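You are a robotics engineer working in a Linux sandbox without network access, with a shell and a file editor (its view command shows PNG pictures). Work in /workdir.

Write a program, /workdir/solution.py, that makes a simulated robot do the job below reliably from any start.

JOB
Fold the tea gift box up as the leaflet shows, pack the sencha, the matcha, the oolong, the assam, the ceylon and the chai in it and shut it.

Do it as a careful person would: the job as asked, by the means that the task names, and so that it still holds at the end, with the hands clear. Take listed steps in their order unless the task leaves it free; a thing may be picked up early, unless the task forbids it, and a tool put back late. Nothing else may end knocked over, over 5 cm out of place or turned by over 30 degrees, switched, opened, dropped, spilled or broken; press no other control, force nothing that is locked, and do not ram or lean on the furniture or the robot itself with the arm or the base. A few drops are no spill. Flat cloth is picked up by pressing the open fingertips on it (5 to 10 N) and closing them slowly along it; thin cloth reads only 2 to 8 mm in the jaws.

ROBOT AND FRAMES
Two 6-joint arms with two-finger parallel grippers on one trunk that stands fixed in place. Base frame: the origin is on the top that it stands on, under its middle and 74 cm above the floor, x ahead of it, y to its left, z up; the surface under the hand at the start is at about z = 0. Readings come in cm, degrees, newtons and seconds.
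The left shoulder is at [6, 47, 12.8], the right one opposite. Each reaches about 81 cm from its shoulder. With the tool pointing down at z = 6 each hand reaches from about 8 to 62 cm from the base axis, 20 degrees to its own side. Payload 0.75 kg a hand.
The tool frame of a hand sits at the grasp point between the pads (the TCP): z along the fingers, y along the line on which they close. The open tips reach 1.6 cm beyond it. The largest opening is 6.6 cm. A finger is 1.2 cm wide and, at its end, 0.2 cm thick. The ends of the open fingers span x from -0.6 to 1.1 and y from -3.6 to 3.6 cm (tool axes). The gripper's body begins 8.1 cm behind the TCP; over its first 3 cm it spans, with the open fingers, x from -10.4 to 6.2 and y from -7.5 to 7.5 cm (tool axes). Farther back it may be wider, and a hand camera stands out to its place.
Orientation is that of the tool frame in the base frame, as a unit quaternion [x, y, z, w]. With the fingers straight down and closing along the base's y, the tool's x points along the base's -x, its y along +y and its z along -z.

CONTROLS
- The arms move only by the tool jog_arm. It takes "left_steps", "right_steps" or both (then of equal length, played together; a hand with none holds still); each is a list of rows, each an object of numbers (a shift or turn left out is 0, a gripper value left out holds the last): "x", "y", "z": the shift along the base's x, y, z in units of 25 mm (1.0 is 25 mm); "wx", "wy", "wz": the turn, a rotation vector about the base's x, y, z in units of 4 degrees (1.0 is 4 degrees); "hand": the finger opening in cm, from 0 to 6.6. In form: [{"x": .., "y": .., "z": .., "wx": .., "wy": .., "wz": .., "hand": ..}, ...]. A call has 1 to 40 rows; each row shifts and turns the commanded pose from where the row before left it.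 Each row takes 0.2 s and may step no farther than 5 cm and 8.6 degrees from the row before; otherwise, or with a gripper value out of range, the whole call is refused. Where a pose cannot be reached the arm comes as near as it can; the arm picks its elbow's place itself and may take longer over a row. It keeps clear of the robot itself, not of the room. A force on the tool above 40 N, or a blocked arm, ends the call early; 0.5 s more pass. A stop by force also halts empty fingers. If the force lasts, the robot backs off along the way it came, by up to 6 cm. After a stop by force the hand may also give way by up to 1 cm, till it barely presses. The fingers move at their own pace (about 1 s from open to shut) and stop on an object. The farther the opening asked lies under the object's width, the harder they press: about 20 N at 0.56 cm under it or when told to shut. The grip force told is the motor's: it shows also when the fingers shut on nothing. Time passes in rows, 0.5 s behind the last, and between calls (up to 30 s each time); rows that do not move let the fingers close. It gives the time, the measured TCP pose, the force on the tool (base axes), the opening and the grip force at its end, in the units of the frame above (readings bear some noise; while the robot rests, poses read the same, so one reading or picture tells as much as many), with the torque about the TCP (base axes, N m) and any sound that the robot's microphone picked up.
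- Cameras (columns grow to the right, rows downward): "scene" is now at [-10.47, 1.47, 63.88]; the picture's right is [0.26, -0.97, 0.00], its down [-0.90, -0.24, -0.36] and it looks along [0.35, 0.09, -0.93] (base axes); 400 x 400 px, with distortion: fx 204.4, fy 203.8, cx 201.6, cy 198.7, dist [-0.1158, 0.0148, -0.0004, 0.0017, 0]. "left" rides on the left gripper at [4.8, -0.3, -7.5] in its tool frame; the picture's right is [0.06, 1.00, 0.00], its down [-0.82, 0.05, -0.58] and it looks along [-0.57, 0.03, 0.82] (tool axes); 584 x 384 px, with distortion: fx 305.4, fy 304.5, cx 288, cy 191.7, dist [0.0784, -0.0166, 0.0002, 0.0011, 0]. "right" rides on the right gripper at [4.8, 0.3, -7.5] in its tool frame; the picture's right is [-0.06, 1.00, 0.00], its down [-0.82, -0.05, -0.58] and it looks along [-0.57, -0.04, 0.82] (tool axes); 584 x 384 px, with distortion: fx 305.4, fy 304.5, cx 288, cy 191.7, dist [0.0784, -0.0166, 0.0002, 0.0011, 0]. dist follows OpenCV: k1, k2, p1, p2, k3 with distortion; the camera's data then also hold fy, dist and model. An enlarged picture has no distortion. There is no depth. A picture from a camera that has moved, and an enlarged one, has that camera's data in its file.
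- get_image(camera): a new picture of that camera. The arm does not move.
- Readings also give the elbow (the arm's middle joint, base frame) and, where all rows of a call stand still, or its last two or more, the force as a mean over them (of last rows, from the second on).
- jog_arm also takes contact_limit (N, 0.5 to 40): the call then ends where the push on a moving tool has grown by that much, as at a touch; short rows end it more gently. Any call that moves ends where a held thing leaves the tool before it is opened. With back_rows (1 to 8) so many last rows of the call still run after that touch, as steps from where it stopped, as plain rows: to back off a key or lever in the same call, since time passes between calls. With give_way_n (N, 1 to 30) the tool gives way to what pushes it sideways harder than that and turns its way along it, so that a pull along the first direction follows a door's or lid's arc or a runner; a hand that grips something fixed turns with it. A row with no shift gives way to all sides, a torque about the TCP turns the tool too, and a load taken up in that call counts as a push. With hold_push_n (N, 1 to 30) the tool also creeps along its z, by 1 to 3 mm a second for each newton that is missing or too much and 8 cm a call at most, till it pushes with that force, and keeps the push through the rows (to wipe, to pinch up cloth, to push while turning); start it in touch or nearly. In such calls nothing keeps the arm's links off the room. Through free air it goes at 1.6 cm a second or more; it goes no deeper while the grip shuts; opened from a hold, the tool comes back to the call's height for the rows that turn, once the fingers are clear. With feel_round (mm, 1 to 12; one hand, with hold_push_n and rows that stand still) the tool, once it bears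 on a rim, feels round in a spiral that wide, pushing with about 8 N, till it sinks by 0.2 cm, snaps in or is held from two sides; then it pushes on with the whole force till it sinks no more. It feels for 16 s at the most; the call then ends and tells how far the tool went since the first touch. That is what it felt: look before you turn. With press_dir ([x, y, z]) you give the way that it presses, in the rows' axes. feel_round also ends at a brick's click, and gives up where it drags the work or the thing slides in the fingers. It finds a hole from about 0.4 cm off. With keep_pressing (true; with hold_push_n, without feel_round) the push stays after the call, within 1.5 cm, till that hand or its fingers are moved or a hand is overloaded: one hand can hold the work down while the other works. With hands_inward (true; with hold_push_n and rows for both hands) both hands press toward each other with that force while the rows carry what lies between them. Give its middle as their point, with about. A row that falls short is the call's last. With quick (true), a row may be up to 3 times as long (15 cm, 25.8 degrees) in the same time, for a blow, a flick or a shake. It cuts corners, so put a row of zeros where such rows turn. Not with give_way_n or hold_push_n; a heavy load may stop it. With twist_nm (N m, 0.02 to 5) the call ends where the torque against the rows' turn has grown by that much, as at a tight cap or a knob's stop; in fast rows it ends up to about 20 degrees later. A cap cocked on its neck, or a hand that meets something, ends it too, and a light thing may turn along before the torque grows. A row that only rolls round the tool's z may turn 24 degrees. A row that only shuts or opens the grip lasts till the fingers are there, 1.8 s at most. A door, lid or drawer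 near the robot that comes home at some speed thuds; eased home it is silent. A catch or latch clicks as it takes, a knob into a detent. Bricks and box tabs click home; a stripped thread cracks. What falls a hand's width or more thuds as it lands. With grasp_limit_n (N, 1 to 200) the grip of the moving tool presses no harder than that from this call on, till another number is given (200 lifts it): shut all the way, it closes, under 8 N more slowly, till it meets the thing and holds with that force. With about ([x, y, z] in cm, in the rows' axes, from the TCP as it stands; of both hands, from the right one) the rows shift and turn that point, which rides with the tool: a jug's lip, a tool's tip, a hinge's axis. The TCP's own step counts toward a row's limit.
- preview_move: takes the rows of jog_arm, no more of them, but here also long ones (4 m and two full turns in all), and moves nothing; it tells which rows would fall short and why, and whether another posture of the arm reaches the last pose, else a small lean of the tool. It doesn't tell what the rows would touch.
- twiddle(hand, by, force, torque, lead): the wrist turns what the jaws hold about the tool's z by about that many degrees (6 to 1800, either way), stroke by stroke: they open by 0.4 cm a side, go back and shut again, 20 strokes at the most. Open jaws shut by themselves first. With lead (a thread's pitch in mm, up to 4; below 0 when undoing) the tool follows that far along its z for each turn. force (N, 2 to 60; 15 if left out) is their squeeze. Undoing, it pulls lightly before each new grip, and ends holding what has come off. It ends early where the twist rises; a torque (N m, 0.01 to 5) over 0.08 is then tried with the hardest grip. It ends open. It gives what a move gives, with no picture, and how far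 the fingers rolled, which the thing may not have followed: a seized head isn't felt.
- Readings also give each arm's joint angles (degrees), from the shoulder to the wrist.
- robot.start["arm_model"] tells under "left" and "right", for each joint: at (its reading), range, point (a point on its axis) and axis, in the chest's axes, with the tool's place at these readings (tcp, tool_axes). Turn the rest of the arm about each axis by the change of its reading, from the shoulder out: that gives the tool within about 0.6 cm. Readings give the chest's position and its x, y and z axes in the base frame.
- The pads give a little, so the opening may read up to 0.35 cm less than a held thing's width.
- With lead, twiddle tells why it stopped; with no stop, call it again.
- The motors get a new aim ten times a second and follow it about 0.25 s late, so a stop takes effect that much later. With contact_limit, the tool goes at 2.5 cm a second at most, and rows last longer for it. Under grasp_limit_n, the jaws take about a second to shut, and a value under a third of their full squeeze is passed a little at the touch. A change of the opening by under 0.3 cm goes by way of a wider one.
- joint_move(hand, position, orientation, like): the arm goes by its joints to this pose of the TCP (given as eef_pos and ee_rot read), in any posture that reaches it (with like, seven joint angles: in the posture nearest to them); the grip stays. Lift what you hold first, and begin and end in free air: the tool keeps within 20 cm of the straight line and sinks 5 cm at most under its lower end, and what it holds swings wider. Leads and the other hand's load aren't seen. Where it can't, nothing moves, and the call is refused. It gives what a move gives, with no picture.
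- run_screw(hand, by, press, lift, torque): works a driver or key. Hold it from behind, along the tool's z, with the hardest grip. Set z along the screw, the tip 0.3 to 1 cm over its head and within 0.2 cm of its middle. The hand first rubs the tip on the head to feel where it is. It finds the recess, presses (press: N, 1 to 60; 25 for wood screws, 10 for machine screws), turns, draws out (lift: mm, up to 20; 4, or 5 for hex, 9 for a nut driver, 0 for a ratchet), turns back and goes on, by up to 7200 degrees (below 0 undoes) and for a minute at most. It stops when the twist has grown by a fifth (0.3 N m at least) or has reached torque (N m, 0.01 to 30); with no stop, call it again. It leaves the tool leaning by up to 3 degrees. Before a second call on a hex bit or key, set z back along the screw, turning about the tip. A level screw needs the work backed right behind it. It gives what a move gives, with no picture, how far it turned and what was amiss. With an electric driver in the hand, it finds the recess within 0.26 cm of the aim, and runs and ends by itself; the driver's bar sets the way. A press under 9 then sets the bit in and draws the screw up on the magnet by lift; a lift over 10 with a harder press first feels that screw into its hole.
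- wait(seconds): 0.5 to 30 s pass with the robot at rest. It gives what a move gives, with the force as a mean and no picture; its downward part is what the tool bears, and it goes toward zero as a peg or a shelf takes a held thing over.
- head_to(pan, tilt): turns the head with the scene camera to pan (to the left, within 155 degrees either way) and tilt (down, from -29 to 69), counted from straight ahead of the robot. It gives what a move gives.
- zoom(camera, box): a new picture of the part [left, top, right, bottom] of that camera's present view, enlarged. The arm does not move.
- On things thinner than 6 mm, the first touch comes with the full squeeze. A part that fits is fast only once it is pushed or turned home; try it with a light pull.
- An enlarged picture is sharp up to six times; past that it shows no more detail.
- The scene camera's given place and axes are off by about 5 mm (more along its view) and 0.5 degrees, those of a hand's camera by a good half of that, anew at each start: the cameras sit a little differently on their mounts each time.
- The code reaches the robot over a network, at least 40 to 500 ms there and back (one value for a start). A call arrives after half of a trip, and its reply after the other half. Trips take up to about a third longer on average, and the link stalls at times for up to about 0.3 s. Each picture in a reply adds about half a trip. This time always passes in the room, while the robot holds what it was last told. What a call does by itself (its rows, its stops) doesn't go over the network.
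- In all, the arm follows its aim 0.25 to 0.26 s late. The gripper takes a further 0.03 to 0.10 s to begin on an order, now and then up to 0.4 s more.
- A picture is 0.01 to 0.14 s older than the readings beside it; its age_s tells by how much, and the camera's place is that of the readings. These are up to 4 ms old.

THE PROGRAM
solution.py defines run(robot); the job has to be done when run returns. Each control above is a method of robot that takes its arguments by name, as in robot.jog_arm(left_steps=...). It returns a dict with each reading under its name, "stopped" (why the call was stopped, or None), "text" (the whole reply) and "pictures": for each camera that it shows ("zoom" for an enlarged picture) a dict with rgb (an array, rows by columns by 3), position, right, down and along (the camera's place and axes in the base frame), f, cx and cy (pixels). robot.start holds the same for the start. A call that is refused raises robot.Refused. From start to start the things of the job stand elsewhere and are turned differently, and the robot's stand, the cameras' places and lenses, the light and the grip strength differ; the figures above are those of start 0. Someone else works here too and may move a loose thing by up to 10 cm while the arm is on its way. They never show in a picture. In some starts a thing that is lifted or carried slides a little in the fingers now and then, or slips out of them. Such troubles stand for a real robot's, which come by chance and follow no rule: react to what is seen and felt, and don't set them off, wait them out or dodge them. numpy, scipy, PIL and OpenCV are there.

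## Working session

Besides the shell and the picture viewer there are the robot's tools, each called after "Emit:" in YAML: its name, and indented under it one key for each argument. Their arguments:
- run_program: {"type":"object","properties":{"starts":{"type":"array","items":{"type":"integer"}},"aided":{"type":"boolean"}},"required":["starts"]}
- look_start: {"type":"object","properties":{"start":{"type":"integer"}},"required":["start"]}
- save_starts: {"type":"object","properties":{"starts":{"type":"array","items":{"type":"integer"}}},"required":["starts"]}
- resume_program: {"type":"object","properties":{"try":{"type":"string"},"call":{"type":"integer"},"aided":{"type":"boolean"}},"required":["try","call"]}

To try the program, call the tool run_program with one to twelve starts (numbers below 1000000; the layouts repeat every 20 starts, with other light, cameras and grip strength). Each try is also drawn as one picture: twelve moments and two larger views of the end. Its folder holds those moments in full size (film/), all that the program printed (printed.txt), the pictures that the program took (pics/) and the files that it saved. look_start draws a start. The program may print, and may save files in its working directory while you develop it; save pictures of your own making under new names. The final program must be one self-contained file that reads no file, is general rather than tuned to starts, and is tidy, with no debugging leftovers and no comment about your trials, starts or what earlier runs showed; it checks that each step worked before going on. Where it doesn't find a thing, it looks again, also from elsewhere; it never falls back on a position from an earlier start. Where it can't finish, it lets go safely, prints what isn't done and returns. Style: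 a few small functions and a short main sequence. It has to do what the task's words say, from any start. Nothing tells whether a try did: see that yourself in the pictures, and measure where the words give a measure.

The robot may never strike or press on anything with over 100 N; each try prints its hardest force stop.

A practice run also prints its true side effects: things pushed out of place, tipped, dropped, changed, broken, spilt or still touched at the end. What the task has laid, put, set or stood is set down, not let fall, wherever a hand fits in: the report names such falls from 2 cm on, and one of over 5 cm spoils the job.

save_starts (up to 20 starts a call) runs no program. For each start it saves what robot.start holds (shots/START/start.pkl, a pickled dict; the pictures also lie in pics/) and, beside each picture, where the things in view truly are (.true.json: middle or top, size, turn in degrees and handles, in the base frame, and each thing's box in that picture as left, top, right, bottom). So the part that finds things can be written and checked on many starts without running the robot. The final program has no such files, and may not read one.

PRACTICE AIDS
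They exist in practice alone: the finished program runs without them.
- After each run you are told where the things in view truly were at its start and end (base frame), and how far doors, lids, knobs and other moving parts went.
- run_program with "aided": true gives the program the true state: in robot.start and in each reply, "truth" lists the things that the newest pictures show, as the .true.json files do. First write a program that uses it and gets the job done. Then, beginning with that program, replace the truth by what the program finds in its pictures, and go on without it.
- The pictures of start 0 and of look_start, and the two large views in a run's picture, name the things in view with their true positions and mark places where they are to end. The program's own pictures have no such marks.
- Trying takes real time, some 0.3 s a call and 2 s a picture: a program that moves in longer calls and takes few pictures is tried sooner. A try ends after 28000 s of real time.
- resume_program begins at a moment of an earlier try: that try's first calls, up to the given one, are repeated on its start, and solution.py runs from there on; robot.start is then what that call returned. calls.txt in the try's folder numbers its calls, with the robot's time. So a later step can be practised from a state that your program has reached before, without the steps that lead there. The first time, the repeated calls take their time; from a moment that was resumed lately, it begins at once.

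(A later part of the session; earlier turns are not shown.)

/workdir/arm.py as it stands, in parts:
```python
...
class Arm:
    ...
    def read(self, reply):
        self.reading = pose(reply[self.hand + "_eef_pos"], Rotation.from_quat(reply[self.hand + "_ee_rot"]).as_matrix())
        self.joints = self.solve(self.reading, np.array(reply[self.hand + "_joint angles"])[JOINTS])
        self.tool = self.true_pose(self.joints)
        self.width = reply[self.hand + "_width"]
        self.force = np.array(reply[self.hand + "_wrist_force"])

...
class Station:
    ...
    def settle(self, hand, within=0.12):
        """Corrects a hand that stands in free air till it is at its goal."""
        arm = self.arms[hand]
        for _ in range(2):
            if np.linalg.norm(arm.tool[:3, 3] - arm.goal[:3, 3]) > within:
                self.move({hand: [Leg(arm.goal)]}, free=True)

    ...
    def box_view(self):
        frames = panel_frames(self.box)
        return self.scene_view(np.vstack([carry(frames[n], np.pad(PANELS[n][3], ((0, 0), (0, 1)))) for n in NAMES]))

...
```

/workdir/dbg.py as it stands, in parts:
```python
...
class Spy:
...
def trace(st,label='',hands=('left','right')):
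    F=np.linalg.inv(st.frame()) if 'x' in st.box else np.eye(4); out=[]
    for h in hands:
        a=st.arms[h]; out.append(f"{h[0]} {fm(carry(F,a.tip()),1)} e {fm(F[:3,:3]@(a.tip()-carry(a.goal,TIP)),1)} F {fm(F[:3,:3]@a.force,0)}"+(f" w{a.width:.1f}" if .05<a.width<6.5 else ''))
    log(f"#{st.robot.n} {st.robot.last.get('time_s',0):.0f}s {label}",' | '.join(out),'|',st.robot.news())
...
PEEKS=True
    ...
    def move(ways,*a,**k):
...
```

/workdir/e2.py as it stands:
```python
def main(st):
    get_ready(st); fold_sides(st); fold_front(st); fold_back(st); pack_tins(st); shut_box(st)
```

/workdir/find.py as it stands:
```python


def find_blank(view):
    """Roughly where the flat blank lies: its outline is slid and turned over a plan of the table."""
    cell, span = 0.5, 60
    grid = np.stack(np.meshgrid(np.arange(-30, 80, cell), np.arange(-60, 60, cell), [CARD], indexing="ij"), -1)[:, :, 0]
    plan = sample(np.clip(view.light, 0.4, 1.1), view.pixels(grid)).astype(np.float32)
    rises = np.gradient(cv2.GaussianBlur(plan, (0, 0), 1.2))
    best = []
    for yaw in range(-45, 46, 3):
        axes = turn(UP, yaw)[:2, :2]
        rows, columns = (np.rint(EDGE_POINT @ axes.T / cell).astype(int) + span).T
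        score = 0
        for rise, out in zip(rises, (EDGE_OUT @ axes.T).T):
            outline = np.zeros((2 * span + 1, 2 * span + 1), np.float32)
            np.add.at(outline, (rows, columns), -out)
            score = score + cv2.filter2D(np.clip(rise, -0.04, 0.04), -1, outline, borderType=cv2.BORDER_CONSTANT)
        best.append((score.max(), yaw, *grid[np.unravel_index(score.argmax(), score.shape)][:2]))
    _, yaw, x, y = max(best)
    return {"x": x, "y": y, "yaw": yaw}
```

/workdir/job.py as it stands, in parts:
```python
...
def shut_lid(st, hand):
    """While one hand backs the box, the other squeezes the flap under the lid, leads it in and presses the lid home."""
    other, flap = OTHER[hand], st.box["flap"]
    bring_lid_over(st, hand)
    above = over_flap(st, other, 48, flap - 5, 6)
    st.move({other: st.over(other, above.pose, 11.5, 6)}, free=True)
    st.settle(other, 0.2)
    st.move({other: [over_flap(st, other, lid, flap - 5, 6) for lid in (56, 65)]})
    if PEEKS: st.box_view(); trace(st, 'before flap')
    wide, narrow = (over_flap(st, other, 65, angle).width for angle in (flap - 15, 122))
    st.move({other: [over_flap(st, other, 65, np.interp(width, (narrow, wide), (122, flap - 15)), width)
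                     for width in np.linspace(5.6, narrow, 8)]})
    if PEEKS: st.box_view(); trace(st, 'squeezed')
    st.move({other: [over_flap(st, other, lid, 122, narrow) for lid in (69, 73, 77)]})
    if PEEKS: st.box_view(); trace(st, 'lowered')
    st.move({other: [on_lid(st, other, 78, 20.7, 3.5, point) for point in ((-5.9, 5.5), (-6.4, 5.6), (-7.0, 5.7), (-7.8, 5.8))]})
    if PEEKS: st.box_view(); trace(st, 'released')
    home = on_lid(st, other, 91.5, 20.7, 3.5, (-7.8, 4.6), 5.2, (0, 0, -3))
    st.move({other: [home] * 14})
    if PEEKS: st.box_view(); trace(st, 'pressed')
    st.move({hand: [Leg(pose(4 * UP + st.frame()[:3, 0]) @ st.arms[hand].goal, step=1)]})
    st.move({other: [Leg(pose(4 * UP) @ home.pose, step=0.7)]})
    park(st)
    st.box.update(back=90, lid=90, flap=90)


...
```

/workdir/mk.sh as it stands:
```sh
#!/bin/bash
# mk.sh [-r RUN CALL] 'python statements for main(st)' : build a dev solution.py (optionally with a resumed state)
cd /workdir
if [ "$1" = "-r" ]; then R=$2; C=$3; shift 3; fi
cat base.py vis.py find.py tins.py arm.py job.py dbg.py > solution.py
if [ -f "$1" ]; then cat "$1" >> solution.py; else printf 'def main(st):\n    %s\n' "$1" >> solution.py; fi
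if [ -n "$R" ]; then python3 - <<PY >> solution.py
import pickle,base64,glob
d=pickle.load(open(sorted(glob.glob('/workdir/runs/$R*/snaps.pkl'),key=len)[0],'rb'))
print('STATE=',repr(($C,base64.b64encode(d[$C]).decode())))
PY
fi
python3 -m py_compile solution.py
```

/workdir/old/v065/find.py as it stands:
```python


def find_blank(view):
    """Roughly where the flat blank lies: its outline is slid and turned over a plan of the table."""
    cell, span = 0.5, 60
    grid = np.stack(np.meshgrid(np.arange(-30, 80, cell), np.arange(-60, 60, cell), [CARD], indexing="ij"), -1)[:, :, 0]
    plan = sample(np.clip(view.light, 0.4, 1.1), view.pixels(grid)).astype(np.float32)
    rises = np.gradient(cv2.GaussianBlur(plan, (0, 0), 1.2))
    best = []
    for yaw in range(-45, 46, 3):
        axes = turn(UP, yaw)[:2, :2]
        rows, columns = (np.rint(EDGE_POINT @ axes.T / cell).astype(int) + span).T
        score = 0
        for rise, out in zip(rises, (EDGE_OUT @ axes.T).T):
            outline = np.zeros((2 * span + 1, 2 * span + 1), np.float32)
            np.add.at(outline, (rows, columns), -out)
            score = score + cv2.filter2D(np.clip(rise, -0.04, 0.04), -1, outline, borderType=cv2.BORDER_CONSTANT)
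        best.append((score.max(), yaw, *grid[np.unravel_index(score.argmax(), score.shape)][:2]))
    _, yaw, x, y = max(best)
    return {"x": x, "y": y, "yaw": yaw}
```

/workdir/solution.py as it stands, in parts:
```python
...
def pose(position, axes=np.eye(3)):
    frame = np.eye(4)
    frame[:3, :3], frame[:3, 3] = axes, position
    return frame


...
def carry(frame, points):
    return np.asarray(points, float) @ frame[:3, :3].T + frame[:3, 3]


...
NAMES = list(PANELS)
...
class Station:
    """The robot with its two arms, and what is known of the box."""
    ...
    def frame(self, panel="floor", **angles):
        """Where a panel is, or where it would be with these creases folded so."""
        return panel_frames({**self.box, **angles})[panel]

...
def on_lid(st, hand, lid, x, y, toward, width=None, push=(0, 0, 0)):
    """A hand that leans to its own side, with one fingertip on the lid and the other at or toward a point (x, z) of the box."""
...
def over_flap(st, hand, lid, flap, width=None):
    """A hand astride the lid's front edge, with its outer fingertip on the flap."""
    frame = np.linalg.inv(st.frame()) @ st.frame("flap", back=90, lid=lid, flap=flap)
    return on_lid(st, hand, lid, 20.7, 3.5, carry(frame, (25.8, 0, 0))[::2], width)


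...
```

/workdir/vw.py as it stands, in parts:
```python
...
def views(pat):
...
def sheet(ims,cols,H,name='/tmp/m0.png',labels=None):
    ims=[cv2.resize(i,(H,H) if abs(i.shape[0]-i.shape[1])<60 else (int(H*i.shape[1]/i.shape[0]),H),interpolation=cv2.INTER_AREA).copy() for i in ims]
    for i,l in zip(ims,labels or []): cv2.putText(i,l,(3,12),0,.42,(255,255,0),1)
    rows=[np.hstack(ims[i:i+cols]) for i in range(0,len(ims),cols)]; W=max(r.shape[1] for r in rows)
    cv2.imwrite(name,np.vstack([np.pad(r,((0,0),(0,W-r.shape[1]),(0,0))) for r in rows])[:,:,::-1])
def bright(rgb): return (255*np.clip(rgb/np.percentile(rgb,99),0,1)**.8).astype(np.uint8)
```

```bash
cd /workdir; cat > /tmp/t.py <<'E'
import sys,pickle,numpy as np; sys.path.insert(0,'/workdir')
import solution as S
st=S.Station.__new__(S.Station); st.box={n:0. for n in S.NAMES[1:]}; st.box.update(x=0,y=0,yaw=0)
def show(l,t=''):
    w=l.width; print(t,'w %.1f'%w,'tips',S.carry(l.pose,S.TIP+(0,w/2,0)).round(1),S.carry(l.pose,S.TIP-(0,w/2,0)).round(1),'point',l.pose[:3,2].round(2),'x',l.pose[:3,0].round(2))
for a in ((48,70,6),(56,70,6),(65,70,6),(65,60),(65,75),(65,122),(77,122)): show(S.over_flap(st,'left',*a),a)
for p in ((-5.9, 5.5), (-6.4, 5.6), (-7.0, 5.7), (-7.8, 5.8)): show(S.on_lid(st,'left',78,20.7,3.5,p),p)
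show(S.on_lid(st,'left',91.5,20.7,3.5,(-7.8,4.6),5.2))
show(S.on_lid(st,'right',56,15.9,1.5,(8.1,5.4),5.9)); show(S.on_lid(st,'right',58,15.9,1.5,(6.6,3.2),5.9))
for lid,fl in ((56,75),(65,75),(65,122),(77,122),(78,95)):
    F=st.frame('flap',back=90,lid=lid,flap=fl); print(lid,fl,S.carry(F,[(23.4,0,0),(27,0,0)])[:,::2].round(2).tolist())
E
python3 /tmp/t.py; ./mk.sh -r 063_start0 253 'shut_lid(st,"right"); st.box_view(); trace(st,"end"); st.robot.wait(seconds=8); st.box_view(); trace(st,"end")'
```

```text
(48, 70, 6) w 6.0 tips [-0.2  3.5 11.3] [-6.2  3.5 12.1] point [-0.12 -0.37 -0.92] x [-0.05  0.93 -0.37]
(56, 70, 6) w 6.0 tips [-1.1  3.5 10.2] [-7.1  3.5 10.2] point [ 0.01 -0.37 -0.93] x [ 0.    0.93 -0.37]
(65, 70, 6) w 6.0 tips [-1.9  3.5  9. ] [-7.8  3.5  8. ] point [ 0.15 -0.37 -0.92] x [ 0.06  0.93 -0.37]
(65, 60) w 4.6 tips [-1.9  3.5  9. ] [-6.5  3.5  8.6] point [ 0.08 -0.37 -0.93] x [ 0.03  0.93 -0.37]
(65, 75) w 4.3 tips [-1.9  3.5  9. ] [-6.1  3.5  8.1] point [ 0.19 -0.37 -0.91] x [ 0.08  0.93 -0.36]
(65, 122) w 2.9 tips [-1.9  3.5  9. ] [-4.3  3.5  7.4] point [ 0.49 -0.37 -0.79] x [ 0.2   0.93 -0.31]
(77, 122) w 2.9 tips [-2.6  3.5  7.1] [-4.6  3.5  5.1] point [ 0.65 -0.37 -0.67] x [ 0.26  0.93 -0.27]
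(-5.9, 5.5) w 3.6 tips [-2.6  3.5  6.9] [-5.9  3.5  5.5] point [ 0.37 -0.37 -0.85] x [ 0.15  0.93 -0.34]
(-6.4, 5.6) w 4.0 tips [-2.6  3.5  6.9] [-6.4  3.5  5.6] point [ 0.31 -0.37 -0.88] x [ 0.12  0.93 -0.35]
(-7.0, 5.7) w 4.5 tips [-2.6  3.5  6.9] [-7.   3.5  5.7] point [ 0.25 -0.37 -0.89] x [ 0.1   0.93 -0.36]
(-7.8, 5.8) w 5.3 tips [-2.6  3.5  6.9] [-7.8  3.5  5.8] point [ 0.2  -0.37 -0.91] x [ 0.08  0.93 -0.36]
 w 5.2 tips [-2.9  3.5  4.7] [-8.1  3.5  4.6] point [ 0.02 -0.37 -0.93] x [ 0.01  0.93 -0.37]
 w 5.9 tips [ 2.9 -1.5  7.6] [ 8.3 -1.5  5.3] point [-0.35  0.37 -0.86] x [-0.14 -0.93 -0.34]
 w 5.9 tips [ 2.8 -1.5  7.4] [ 6.7 -1.5  3. ] point [-0.69  0.37 -0.62] x [-0.28 -0.93 -0.25]
56 75 [[-3.6, 11.61], [-6.32, 9.25]]
65 75 [[-4.57, 9.92], [-6.88, 7.17]]
65 122 [[-4.6, 9.81], [-4.16, 6.24]]
77 122 [[-5.43, 7.36], [-4.26, 3.95]]
78 95 [[-5.48, 7.22], [-5.92, 3.64]]
```

```bash
cd /workdir; sed -i 's/st.over(other, above.pose, 11.5, 6)/st.over(other, above.pose, 13.7, 6)/' job.py; ./mk.sh -r 063_start0 253 'shut_lid(st,"right"); st.box_view(); trace(st,"end"); st.robot.wait(seconds=8); st.box_view(); trace(st,"end")'
```

```text
(no output)
```

Emit:
resume_program:
  try: "063_start0"
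  call: 253
  aided: true

```text
start 0: the program ran to its end; ended at 646 s after 21 calls; force stops 1, the hardest at 52 N; side effects: tea box lid is still touched; picture: runs/066_start0/film.png
truly, at the start (base frame, cm): tea gift box middle [16.6, 12.4, 0.2], turned -92.0 degrees; sencha middle [3.8, 29.4, 1.0], turned -82.0 degrees; tea gift box inside top [16.7, 12.4, 0.3], turned -92.0 degrees; matcha middle [5.5, -12.2, 1.0], turned -81.0 degrees; oolong middle [11.9, 30.7, 1.0], turned -87.0 degrees; assam middle [12.4, -15.6, 1.0], turned -68.0 degrees; ceylon middle [22.6, 30.3, 1.0], turned -87.0 degrees; chai middle [21.3, -9.7, 1.0], turned -67.0 degrees; tea gift box left back ear middle [25.7, 22.5, 0.2], turned to 0.0 degrees (shut 90.0, open 0.0); tea gift box left lid wing middle [34.4, 21.2, 0.2], turned to 0.0 degrees (shut 90.0, open 0.0); orange t-shirt middle [41.0, 52.3, 2.2], its own corners (two of the hem, then the upper outer ends) [[38.7, 57.3, 0.3], [41.6, 51.9, 0.2], [34.8, 49.1, 0.1], [52.5, 56.7, 0.2]], the middle of its top edge [44.5, 47.8, 0.2], 22% lying open; tea gift box left side middle [16.9, 22.8, 0.2], turned to -0.0 degrees (shut 90.0, open 0.0); tea gift box back wall middle [25.5, 12.1, 0.2], turned to 0.0 degrees (shut 90.0, open 0.0); tea gift box lid middle [33.9, 11.8, 0.2], turned to 0.0 degrees (shut 90.0, open 0.0); tea gift box left front ear middle [7.7, 23.0, 0.2], turned to -0.0 degrees (shut 90.0, open 0.0); tea gift box lid flap middle [41.8, 11.6, 0.2], turned to -0.1 degrees (shut 90.0, open 0.0)
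truly, at the end (base frame, cm): tea gift box middle [12.5, 8.1, 0.2], turned -92.0 degrees; sencha middle [10.2, 13.1, 1.3], turned -77.0 degrees; tea gift box inside top [12.7, 8.1, 0.3], turned -92.0 degrees; matcha middle [10.0, 3.8, 1.3], turned -74.0 degrees; oolong middle [15.0, 12.6, 1.3], turned -88.0 degrees; assam middle [14.7, 3.7, 1.3], turned -73.0 degrees; ceylon middle [10.1, 8.6, 1.3], turned -84.0 degrees; chai middle [15.1, 7.7, 1.3], turned -67.0 degrees; tea gift box lid flap middle [7.2, 8.3, 6.4], turned to 88.7 degrees (shut 90.0, open 0.0); tea gift box back wall middle [19.4, 7.8, 2.4], turned to 85.5 degrees (shut 90.0, open 0.0); tea gift box wall top middle [6.2, 8.3, 4.6], turned to 91.7 degrees (shut 90.0, open 0.0); tea gift box right back ear middle [18.7, 2.2, 2.4], turned to 89.2 degrees (shut 90.0, open 0.0); tea gift box lid middle [13.6, 8.0, 6.4], turned to 78.1 degrees (shut 90.0, open 0.0); tea gift box inner wall middle [6.6, 8.3, 2.4], turned to 87.4 degrees (shut 90.0, open 0.0); tea gift box front wall middle [5.8, 8.3, 2.4], turned to 89.3 degrees (shut 90.0, open 0.0); tea gift box right lid wing middle [12.6, 0.6, 4.9], turned to 97.8 degrees (shut 90.0, open 0.0)
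truly, parts that move: tea gift box left back ear turns from 90 (shut) to 0 (open) degrees: 0 at the start, 0 to 90.7 on the way, 90.7 at the end; tea gift box left lid wing turns from 90 (shut) to 0 (open) degrees: 0 at the start, 0 to 98.1 on the way, 98 at the end; tea gift box left side turns from 90 (shut) to 0 (open) degrees: -0 at the start, -0 to 89 on the way, 89 at the end; tea gift box back wall turns from 90 (shut) to 0 (open) degrees: 0 at the start, 0 to 90.5 on the way, 85.5 at the end; tea gift box lid turns from 90 (shut) to 0 (open) degrees: 0 at the start, -0.4 to 78.1 on the way, 78.1 at the end; tea gift box left front ear turns from 90 (shut) to 0 (open) degrees: -0 at the start, -0 to -0 on the way, -0 at the end; tea gift box lid flap turns from 90 (shut) to 0 (open) degrees: -0.1 at the start, -0.1 to 107.1 on the way, 88.7 at the end; tea gift box right lid wing turns from 90 (shut) to 0 (open) degrees: 97.8 at the start, 97.8 to 97.8 on the way, 97.8 at the end
```

```bash
cd /workdir; cat runs/066_start0/log.txt; python3 - <<'E'
from vw import *
V=views('066_start0'); sheet([bright(v['rgb']) for v in V],3,460,labels=[str(v['n']) for v in V])
E
```

```text
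== shut_lid right #253
#254 607s  l -5.7,3.8,6.3 e 0.1,0.3,-0.1 F 2,3,2 | r 18.1,-9.7,1.0 e 0.3,0.3,0.2 F 2,0,2 | x=12.6 y=8.5 yaw=-3 RW=98 rim=87 front=89 inner=92 LS=89 flap=74 RBE=86
#255 608s  r 17.9,-9.8,0.8 e 0.1,0.2,-0.0 F 2,2,0 | 
#256 609s  l -5.7,3.7,6.2 e 0.1,0.2,-0.1 F -0,-1,0 | 
#257 610s  l -5.7,3.5,6.3 e 0.1,-0.0,-0.1 F -1,-3,1 | 
#258 612s  l -6.0,3.6,5.1 e -0.2,0.1,-0.1 F -0,0,12 | 
#259 619s  r 0.3,-6.3,9.5 e 0.3,-0.3,-0.2 F -0,-6,0 | x=12.9 y=8.8 yaw=0 lid=56 LW=98 RS=89
#260 624s  r 5.4,-1.7,5.7 e 0.7,-0.2,0.4 F -3,-7,3 w5.9 | RBE=90 back=90 lid=50
#261 624s astride l -6.0,3.7,4.9 e -0.2,0.2,-0.2 F -1,-1,9 | r 5.4,-1.7,5.7 e 0.7,-0.2,0.4 F -3,-7,3 w5.9 | 
#262 627s  l -10.2,4.2,10.6 e -0.1,-0.1,0.6 F -0,-1,-4 | yaw=-1 LBE=91
#263 631s  l -3.1,3.5,12.5 e 0.1,0.0,0.8 F -0,-0,2 w6.0 | 
#264 632s  l -3.1,3.5,12.1 e 0.1,0.0,0.4 F -1,3,0 w6.0 | 
#265 633s  l -3.2,3.6,11.8 e -0.0,0.1,0.1 F -1,3,-0 w6.0 | 
#266 635s  l -4.8,3.3,8.8 e 0.0,-0.2,0.3 F 0,1,3 w6.0 | yaw=0 lid=63
#267 635s before flap l -4.8,3.3,8.8 e 0.0,-0.2,0.3 F 0,1,3 w6.0 | r 5.3,-1.7,5.6 e 0.5,-0.2,0.4 F -3,-3,2 w5.9 | 
#268 638s  l -3.6,3.3,8.6 e -0.5,-0.2,0.4 F -0,-1,2 w2.9 | x=12.6 flap=104 back=85 lid=68
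#269 638s squeezed l -3.6,3.3,8.6 e -0.5,-0.2,0.4 F -0,-1,2 w2.9 | r 5.4,-1.7,5.6 e 0.6,-0.2,0.4 F -0,-4,1 w5.9 | flap=107
#270 641s  l -4.1,3.2,6.6 e -0.5,-0.3,0.5 F -1,-0,1 w3.0 | yaw=-1 flap=103 back=87 lid=77
#271 641s lowered l -4.1,3.2,6.6 e -0.5,-0.3,0.5 F -1,-0,1 w3.0 | r 5.3,-1.7,5.6 e 0.6,-0.2,0.3 F 0,-3,1 w5.9 | flap=105
#272 644s  l -5.1,2.9,7.2 e 0.1,-0.6,0.8 F 1,-0,-2 w5.3 | y=9.0 yaw=-2 flap=90
#273 644s released l -5.1,2.9,7.2 e 0.1,-0.6,0.8 F 1,-0,-2 w5.3 | r 5.2,-1.7,5.6 e 0.4,-0.2,0.3 F -1,-3,1 w5.9 | 
  STOP stopped in row 4 (left hand): the force on the tool passed its limit at 52 N (the readings are from after the stop); the commanded pose is now the mea
#274 646s  l -5.1,2.0,7.5 e 0.0,0.0,0.0 F 1,0,-0 w5.3 | y=8.1 back=86 rim=92 inner=87
!! shut_lid right: a move was stopped
FAILURE a move was stopped
```

View /tmp/m0.png

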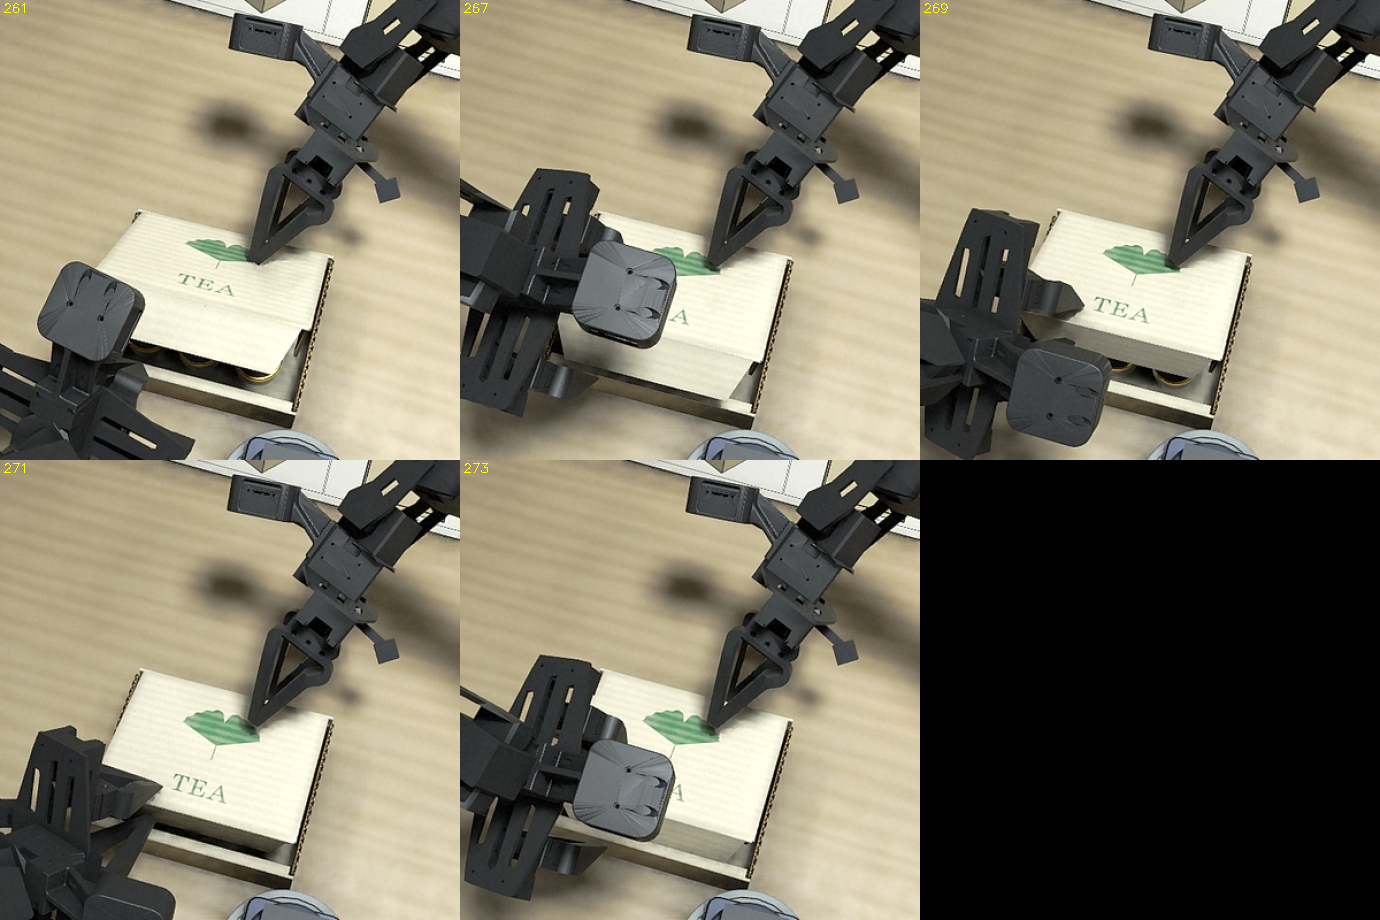

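```bash
cd /workdir; python3 - <<'E'
s=open('job.py').read()
a=s.index("    st.move({other: [over_flap(st, other, 65, np.interp"); b=s.index("    if PEEKS: st.box_view(); trace(st, 'pressed')")
new='''    st.move({other: [over_flap(st, other, 65, np.interp(width, (narrow, wide), (122, flap - 15)), width)
                     for width in np.linspace(5.6, narrow, 8)]}, free=True)
    st.settle(other, 0.25)
    if PEEKS: st.box_view(); trace(st, 'squeezed')
    st.move({other: [over_flap(st, other, 73, 122, narrow), on_lid(st, other, 78, 20.7, 3.5, (-5.0, 5.3), narrow)]}, free=True)
    st.settle(other, 0.25)
    if PEEKS: st.box_view(); trace(st, 'lowered')
    st.move({other: [on_lid(st, other, lid, 20.7, 3.5, (-8, z), width)
                     for lid, z, width in ((82, 4.3, narrow), (83, 5.2, 3.5), (84, 5.5, 4.3), (85, 5.5, 5.2))]})
    if PEEKS: st.box_view(); trace(st, 'released')
    home = on_lid(st, other, 91.5, 20.7, 3.5, (-8, 4.7), 5.2, (0, 0, -3))
    st.move({other: [home._replace(step=0.3)] * 14})
'''
open('job.py','w').write(s[:a]+new+s[b:])
E
./mk.sh -r 063_start0 253 'shut_lid(st,"right"); st.box_view(); trace(st,"end"); st.robot.wait(seconds=8); st.box_view(); trace(st,"end")'
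```

```text
(no output)
```

Emit:
resume_program:
  try: "063_start0"
  call: 253
  aided: true

```text
start 0: the program ran to its end; ended at 670 s after 31 calls; force stops 0; side effects: none; picture: runs/067_start0/film.png
truly, at the start (base frame, cm): tea gift box middle [16.6, 12.4, 0.2], turned -92.0 degrees; sencha middle [3.8, 29.4, 1.0], turned -82.0 degrees; tea gift box inside top [16.7, 12.4, 0.3], turned -92.0 degrees; matcha middle [5.5, -12.2, 1.0], turned -81.0 degrees; oolong middle [11.9, 30.7, 1.0], turned -87.0 degrees; assam middle [12.4, -15.6, 1.0], turned -68.0 degrees; ceylon middle [22.6, 30.3, 1.0], turned -87.0 degrees; chai middle [21.3, -9.7, 1.0], turned -67.0 degrees; tea gift box left back ear middle [25.7, 22.5, 0.2], turned to 0.0 degrees (shut 90.0, open 0.0); tea gift box left lid wing middle [34.4, 21.2, 0.2], turned to 0.0 degrees (shut 90.0, open 0.0); orange t-shirt middle [41.0, 52.3, 2.2], its own corners (two of the hem, then the upper outer ends) [[38.7, 57.3, 0.3], [41.6, 51.9, 0.2], [34.8, 49.1, 0.1], [52.5, 56.7, 0.2]], the middle of its top edge [44.5, 47.8, 0.2], 22% lying open; tea gift box left side middle [16.9, 22.8, 0.2], turned to -0.0 degrees (shut 90.0, open 0.0); tea gift box back wall middle [25.5, 12.1, 0.2], turned to 0.0 degrees (shut 90.0, open 0.0); tea gift box lid middle [33.9, 11.8, 0.2], turned to 0.0 degrees (shut 90.0, open 0.0); tea gift box left front ear middle [7.7, 23.0, 0.2], turned to -0.0 degrees (shut 90.0, open 0.0); tea gift box lid flap middle [41.8, 11.6, 0.2], turned to -0.1 degrees (shut 90.0, open 0.0)
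truly, at the end (base frame, cm): tea gift box middle [12.8, 9.1, 0.2], turned -94.0 degrees; sencha middle [10.6, 14.1, 1.3], turned -79.0 degrees; tea gift box inside top [13.0, 9.1, 0.3], turned -94.0 degrees; matcha middle [10.2, 4.8, 1.3], turned -76.0 degrees; oolong middle [15.5, 13.5, 1.3], turned -90.0 degrees; assam middle [14.9, 4.6, 1.3], turned -74.0 degrees; ceylon middle [10.3, 9.7, 1.3], turned -86.0 degrees; chai middle [15.4, 8.6, 1.3], turned -68.0 degrees; tea gift box left back ear middle [19.5, 14.3, 2.4], turned to 90.0 degrees (shut 90.0, open 0.0); tea gift box left side middle [13.4, 17.2, 2.4], turned to 89.6 degrees (shut 90.0, open 0.0); tea gift box left lid wing middle [13.8, 16.5, 2.9], turned to 98.0 degrees (shut 90.0, open 0.0); orange t-shirt middle [41.0, 52.3, 2.2], its own corners (two of the hem, then the upper outer ends) [[38.7, 57.3, 0.3], [41.6, 51.9, 0.2], [34.8, 49.1, 0.1], [52.5, 56.7, 0.2]], the middle of its top edge [44.5, 47.8, 0.2], 22% lying open; tea gift box back wall middle [19.6, 8.6, 2.4], turned to 87.4 degrees (shut 90.0, open 0.0); tea gift box lid middle [13.5, 9.0, 4.5], turned to 93.8 degrees (shut 90.0, open 0.0); tea gift box right back ear middle [18.8, 3.0, 2.4], turned to 90.1 degrees (shut 90.0, open 0.0); tea gift box right side middle [12.3, 0.9, 2.4], turned to 89.6 degrees (shut 90.0, open 0.0)
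truly, parts that move: tea gift box left back ear turns from 90 (shut) to 0 (open) degrees: 0 at the start, 0 to 90.7 on the way, 90 at the end; tea gift box left lid wing turns from 90 (shut) to 0 (open) degrees: 0 at the start, 0 to 98.1 on the way, 98 at the end; tea gift box left side turns from 90 (shut) to 0 (open) degrees: -0 at the start, -0 to 89.6 on the way, 89.6 at the end; tea gift box back wall turns from 90 (shut) to 0 (open) degrees: 0 at the start, 0 to 90.6 on the way, 87.4 at the end; tea gift box lid turns from 90 (shut) to 0 (open) degrees: 0 at the start, -0.4 to 94 on the way, 93.8 at the end; tea gift box left front ear turns from 90 (shut) to 0 (open) degrees: -0 at the start, -0 to -0 on the way, -0 at the end; tea gift box lid flap turns from 90 (shut) to 0 (open) degrees: -0.1 at the start, -0.1 to 107.1 on the way, 85.8 at the end; tea gift box right lid wing turns from 90 (shut) to 0 (open) degrees: 97.8 at the start, 97.8 to 97.8 on the way, 97.8 at the end
```

```bash
cd /workdir; tail -n +9 runs/067_start0/log.txt; python3 - <<'E'
from vw import *
V=views('067_start0'); sheet([bright(v['rgb']) for v in V[2:]],3,400,labels=[str(v['n']) for v in V[2:]])
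E
```

```text
#261 626s  r 5.3,-1.7,5.7 e 0.5,-0.2,0.5 F -3,-7,1 w6.0 | back=90 lid=50 RBE=90
#262 626s astride l -6.1,3.7,4.9 e -0.3,0.2,-0.2 F -0,1,10 | r 5.3,-1.7,5.7 e 0.5,-0.2,0.5 F -3,-7,1 w6.0 | 
#263 628s  l -10.2,4.1,10.4 e -0.1,-0.2,0.5 F 0,-0,-4 | LBE=91
#264 632s  l -2.8,3.2,12.6 e 0.4,-0.3,0.9 F 1,-0,2 w6.0 | lid=49
#265 633s  l -2.9,3.3,12.2 e 0.3,-0.2,0.5 F 1,-0,2 w6.0 | 
#266 634s  l -2.9,3.3,12.0 e 0.3,-0.2,0.3 F 0,-1,2 w6.0 | 
#267 636s  l -4.9,3.4,8.8 e -0.1,-0.1,0.3 F 1,-0,4 w6.0 | x=12.6 yaw=0 lid=63
#268 636s before flap l -4.9,3.4,8.8 e -0.1,-0.1,0.3 F 1,-0,4 w6.0 | r 5.3,-1.6,5.8 e 0.5,-0.1,0.5 F -1,-3,1 w5.9 | 
#269 640s  l -3.5,3.5,8.5 e -0.4,-0.0,0.3 F -1,-0,2 w2.7 | x=12.8 yaw=-1 flap=103 back=86 lid=69
#270 641s  l -3.4,3.5,8.4 e -0.3,-0.0,0.2 F -2,0,3 w2.7 | y=9.0 yaw=-2
#271 642s  l -3.4,3.5,8.2 e -0.3,0.0,0.1 F -1,2,2 w2.8 | flap=104
#272 642s squeezed l -3.4,3.5,8.2 e -0.3,0.0,0.1 F -1,2,2 w2.8 | r 5.5,-1.6,5.7 e 0.7,-0.1,0.5 F 0,-2,1 w6.0 | flap=107
#273 645s  l -3.9,3.4,6.1 e -0.1,-0.1,-0.0 F -1,-5,-1 w2.7 | yaw=-3 flap=96 lid=82
#274 645s lowered l -3.9,3.4,6.1 e -0.1,-0.1,-0.0 F -1,-5,-1 w2.7 | r 5.5,-1.6,5.7 e 0.7,-0.1,0.4 F -0,-2,1 w5.9 | flap=94
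#275 648s  l -4.9,3.2,5.9 e 0.5,-0.3,0.3 F 0,2,1 w5.3 | yaw=-4 flap=92 back=88 lid=85
#276 648s released l -4.9,3.2,5.9 e 0.5,-0.3,0.3 F 0,2,1 w5.3 | r 5.3,-1.6,5.6 e 0.5,-0.1,0.4 F -2,-2,2 w5.9 | 
#277 652s  l -5.2,3.5,4.4 e 0.3,0.0,-0.3 F -0,-2,4 w5.3 | flap=86 lid=94
#278 652s pressed l -5.2,3.5,4.4 e 0.3,0.0,-0.3 F -0,-2,4 w5.3 | r 5.3,-1.6,5.6 e 0.5,-0.1,0.4 F -0,-2,1 w5.9 | 
#279 655s  r 6.0,-1.8,8.6 e 0.3,-0.3,-0.6 F -1,1,-4 w5.9 | 
#280 657s  l -4.9,3.4,8.8 e 0.6,-0.1,0.1 F 1,-0,-4 w5.3 | 
#281 660s  l 11.1,26.5,12.2 e 0.6,0.6,0.2 F -3,1,-2 w5.3 | r 13.4,-32.1,12.5 e 0.2,-0.1,0.5 F 4,6,-0 w5.9 | 
#282 660s end l 11.1,26.5,12.2 e 0.6,0.6,0.2 F -3,1,-2 w5.3 | r 13.4,-32.1,12.5 e 0.2,-0.1,0.5 F 4,6,-0 w5.9 | 
#284 670s end l 11.1,26.5,12.2 e 0.6,0.6,0.2 F -3,1,-2 w5.3 | r 13.4,-32.1,12.5 e 0.2,-0.1,0.5 F 4,6,-0 w5.9 | 
DONE
```

View /tmp/m0.png

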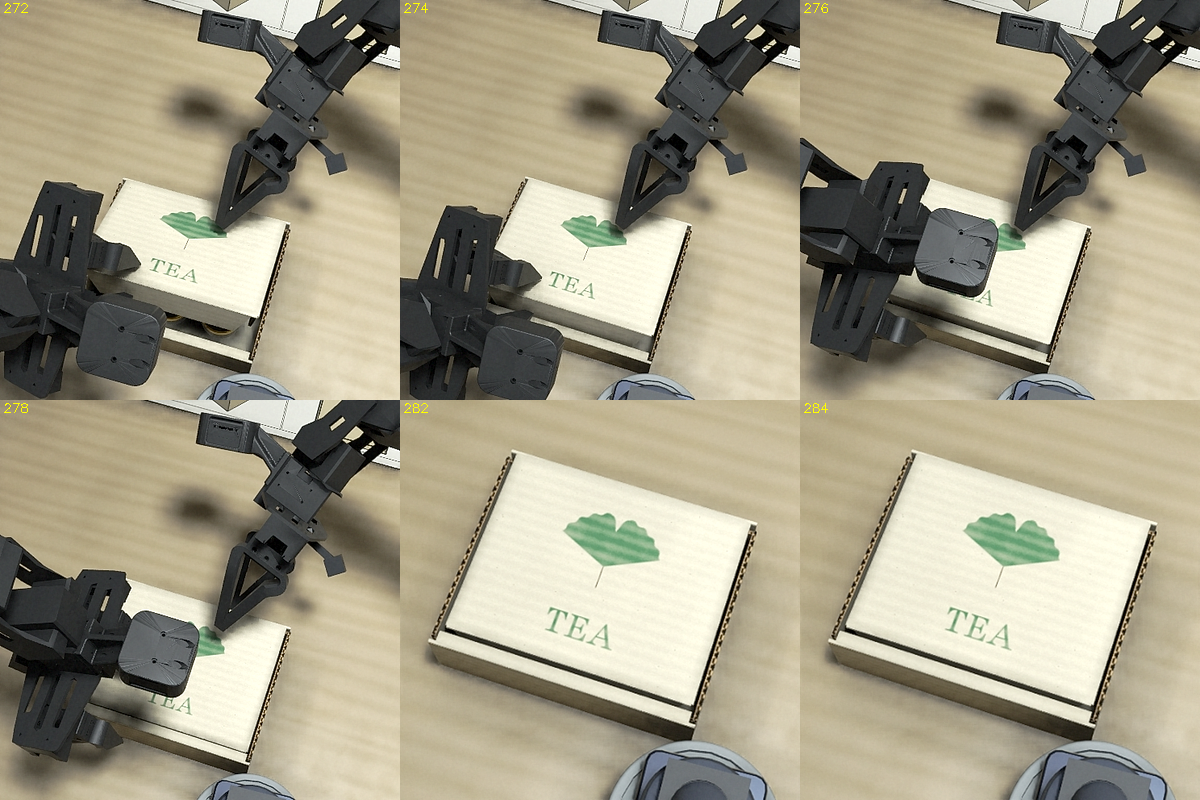

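```bash
cd /workdir
sed -i 's/(122, flap - 15))/(130, flap - 15))/; s/(flap - 15, 122))/(flap - 15, 130))/; s/over_flap(st, other, 73, 122, narrow)/over_flap(st, other, 73, 130, narrow)/; s/home = on_lid(st, other, 91.5/home = on_lid(st, other, 90/' job.py; grep -n "130" job.py; ./mk.sh e2.py; python3 - <<'E'
from vw import *
V=[v for v in views('063_start2') if 'asked' in v]
for i,v in enumerate(V): print(i,v['n'],v['step'],v['asked'],v['rgb'].shape,round(v['lens'][0,0]))
W=[V[i] for i in (0,1,2,4,5,7,10,11,13,15,16,18)]
sheet([bright(v['rgb']) for v in W],4,400,labels=[f"{v['n']} {v['step']}" for v in W])
E
```

```text
467:    wide, narrow = (over_flap(st, other, 65, angle).width for angle in (flap - 15, 130))
468:    st.move({other: [over_flap(st, other, 65, np.interp(width, (narrow, wide), (130, flap - 15)), width)
472:    st.move({other: [over_flap(st, other, 73, 130, narrow), on_lid(st, other, 78, 20.7, 3.5, (-5.0, 5.3), narrow)]}, free=True)
0 18 lift_ear left ['left back ear'] (400, 400, 3) 627
1 25 lift_ear left ['left side', 'left back ear'] (400, 400, 3) 623
2 29 straighten_ear left ['left back ear', 'left side'] (400, 400, 3) 623
3 30 fold_side left ['left side'] (400, 400, 3) 623
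4 37 fold_side left ['left side', 'left front ear', 'left back ear'] (400, 400, 3) 622
5 41 seesaw right [] (400, 400, 3) 654
6 46 seesaw right ['right side'] (400, 400, 3) 658
7 49 seesaw right ['right side'] (400, 400, 3) 658
8 51 fold_side right ['right side'] (400, 400, 3) 658
9 60 fold_side right ['right side', 'right front ear', 'right back ear'] (400, 400, 3) 654
10 62 fold_front_ear right ['right side', 'right front ear'] (400, 400, 3) 654
11 69 fold_front_ear right ['right front ear', 'right side'] (400, 400, 3) 653
12 71 fold_front_ear left ['left side', 'left front ear'] (400, 400, 3) 649
13 78 fold_front_ear left ['left front ear', 'left side'] (400, 400, 3) 646
14 90 raise_front left ['front', 'rim'] (400, 400, 3) 718
15 94 roll_front left ['front', 'rim'] (400, 400, 3) 708
16 100 lock_front left [] (400, 400, 3) 778
17 110 lock_front left ['front', 'rim', 'inner'] (400, 400, 3) 772
18 114 sweep_back_ear right ['right back ear'] (400, 400, 3) 783
19 120 sweep_back_ear left ['left back ear'] (400, 400, 3) 777
20 132 raise_back right ['back', 'lid'] (400, 400, 3) 669
21 143 fold_flap left ['flap', 'back'] (400, 400, 3) 734
22 151 fold_wing right ['right wing', 'back'] (400, 400, 3) 729
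23 159 fold_wing left ['left wing', 'back'] (400, 400, 3) 729
24 161 fold_wing left ['back'] (400, 400, 3) 724
25 176 set_tin_down left ['back'] (400, 400, 3) 724
26 189 set_tin_down right ['back'] (400, 400, 3) 724
27 204 set_tin_down left ['back'] (400, 400, 3) 724
28 219 set_tin_down right ['back'] (400, 400, 3) 736
29 234 set_tin_down left ['back'] (400, 400, 3) 725
30 249 set_tin_down right ['back'] (400, 400, 3) 725
31 270 shut_lid right ['lid', 'back', 'flap'] (400, 400, 3) 1078
32 290 shut_lid right ['lid', 'back', 'flap'] (400, 400, 3) 1066
```

View /tmp/m0.png

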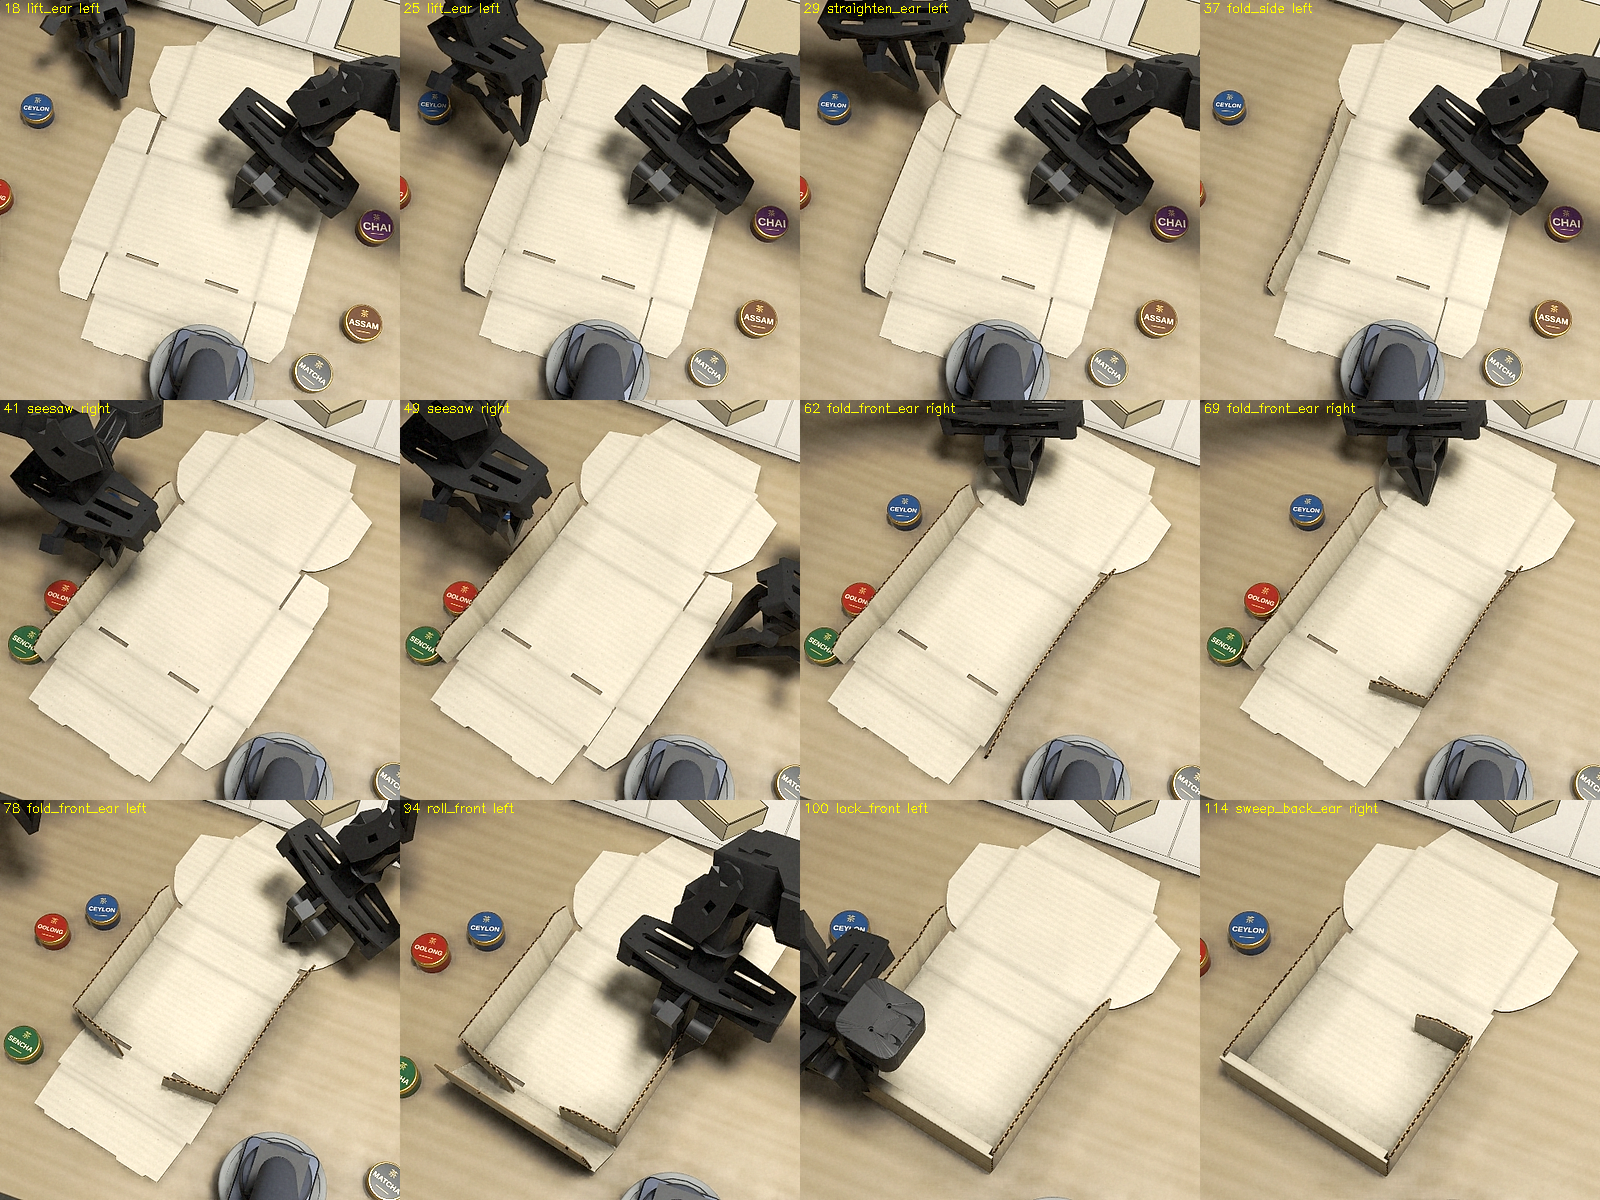

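```bash
cd /workdir; python3 - <<'E'
from vw import *
V=[v for v in views('063_start2') if 'asked' in v]
W=[V[i] for i in (19,20,21,23,27,31)]
sheet([bright(v['rgb']) for v in W],3,500,labels=[f"{v['n']} {v['step']}" for v in W])
V=[v for v in views('06[13]_start*') if 'asked' in v and v['step']=='fold_wing left' and 'left wing' in v['asked']]
print(len(V))
sheet([v['rgb'] for v in V[:18]],6,260,name='/tmp/m1.png',labels=[v['run'] for v in V])
E
```

```text
21
```

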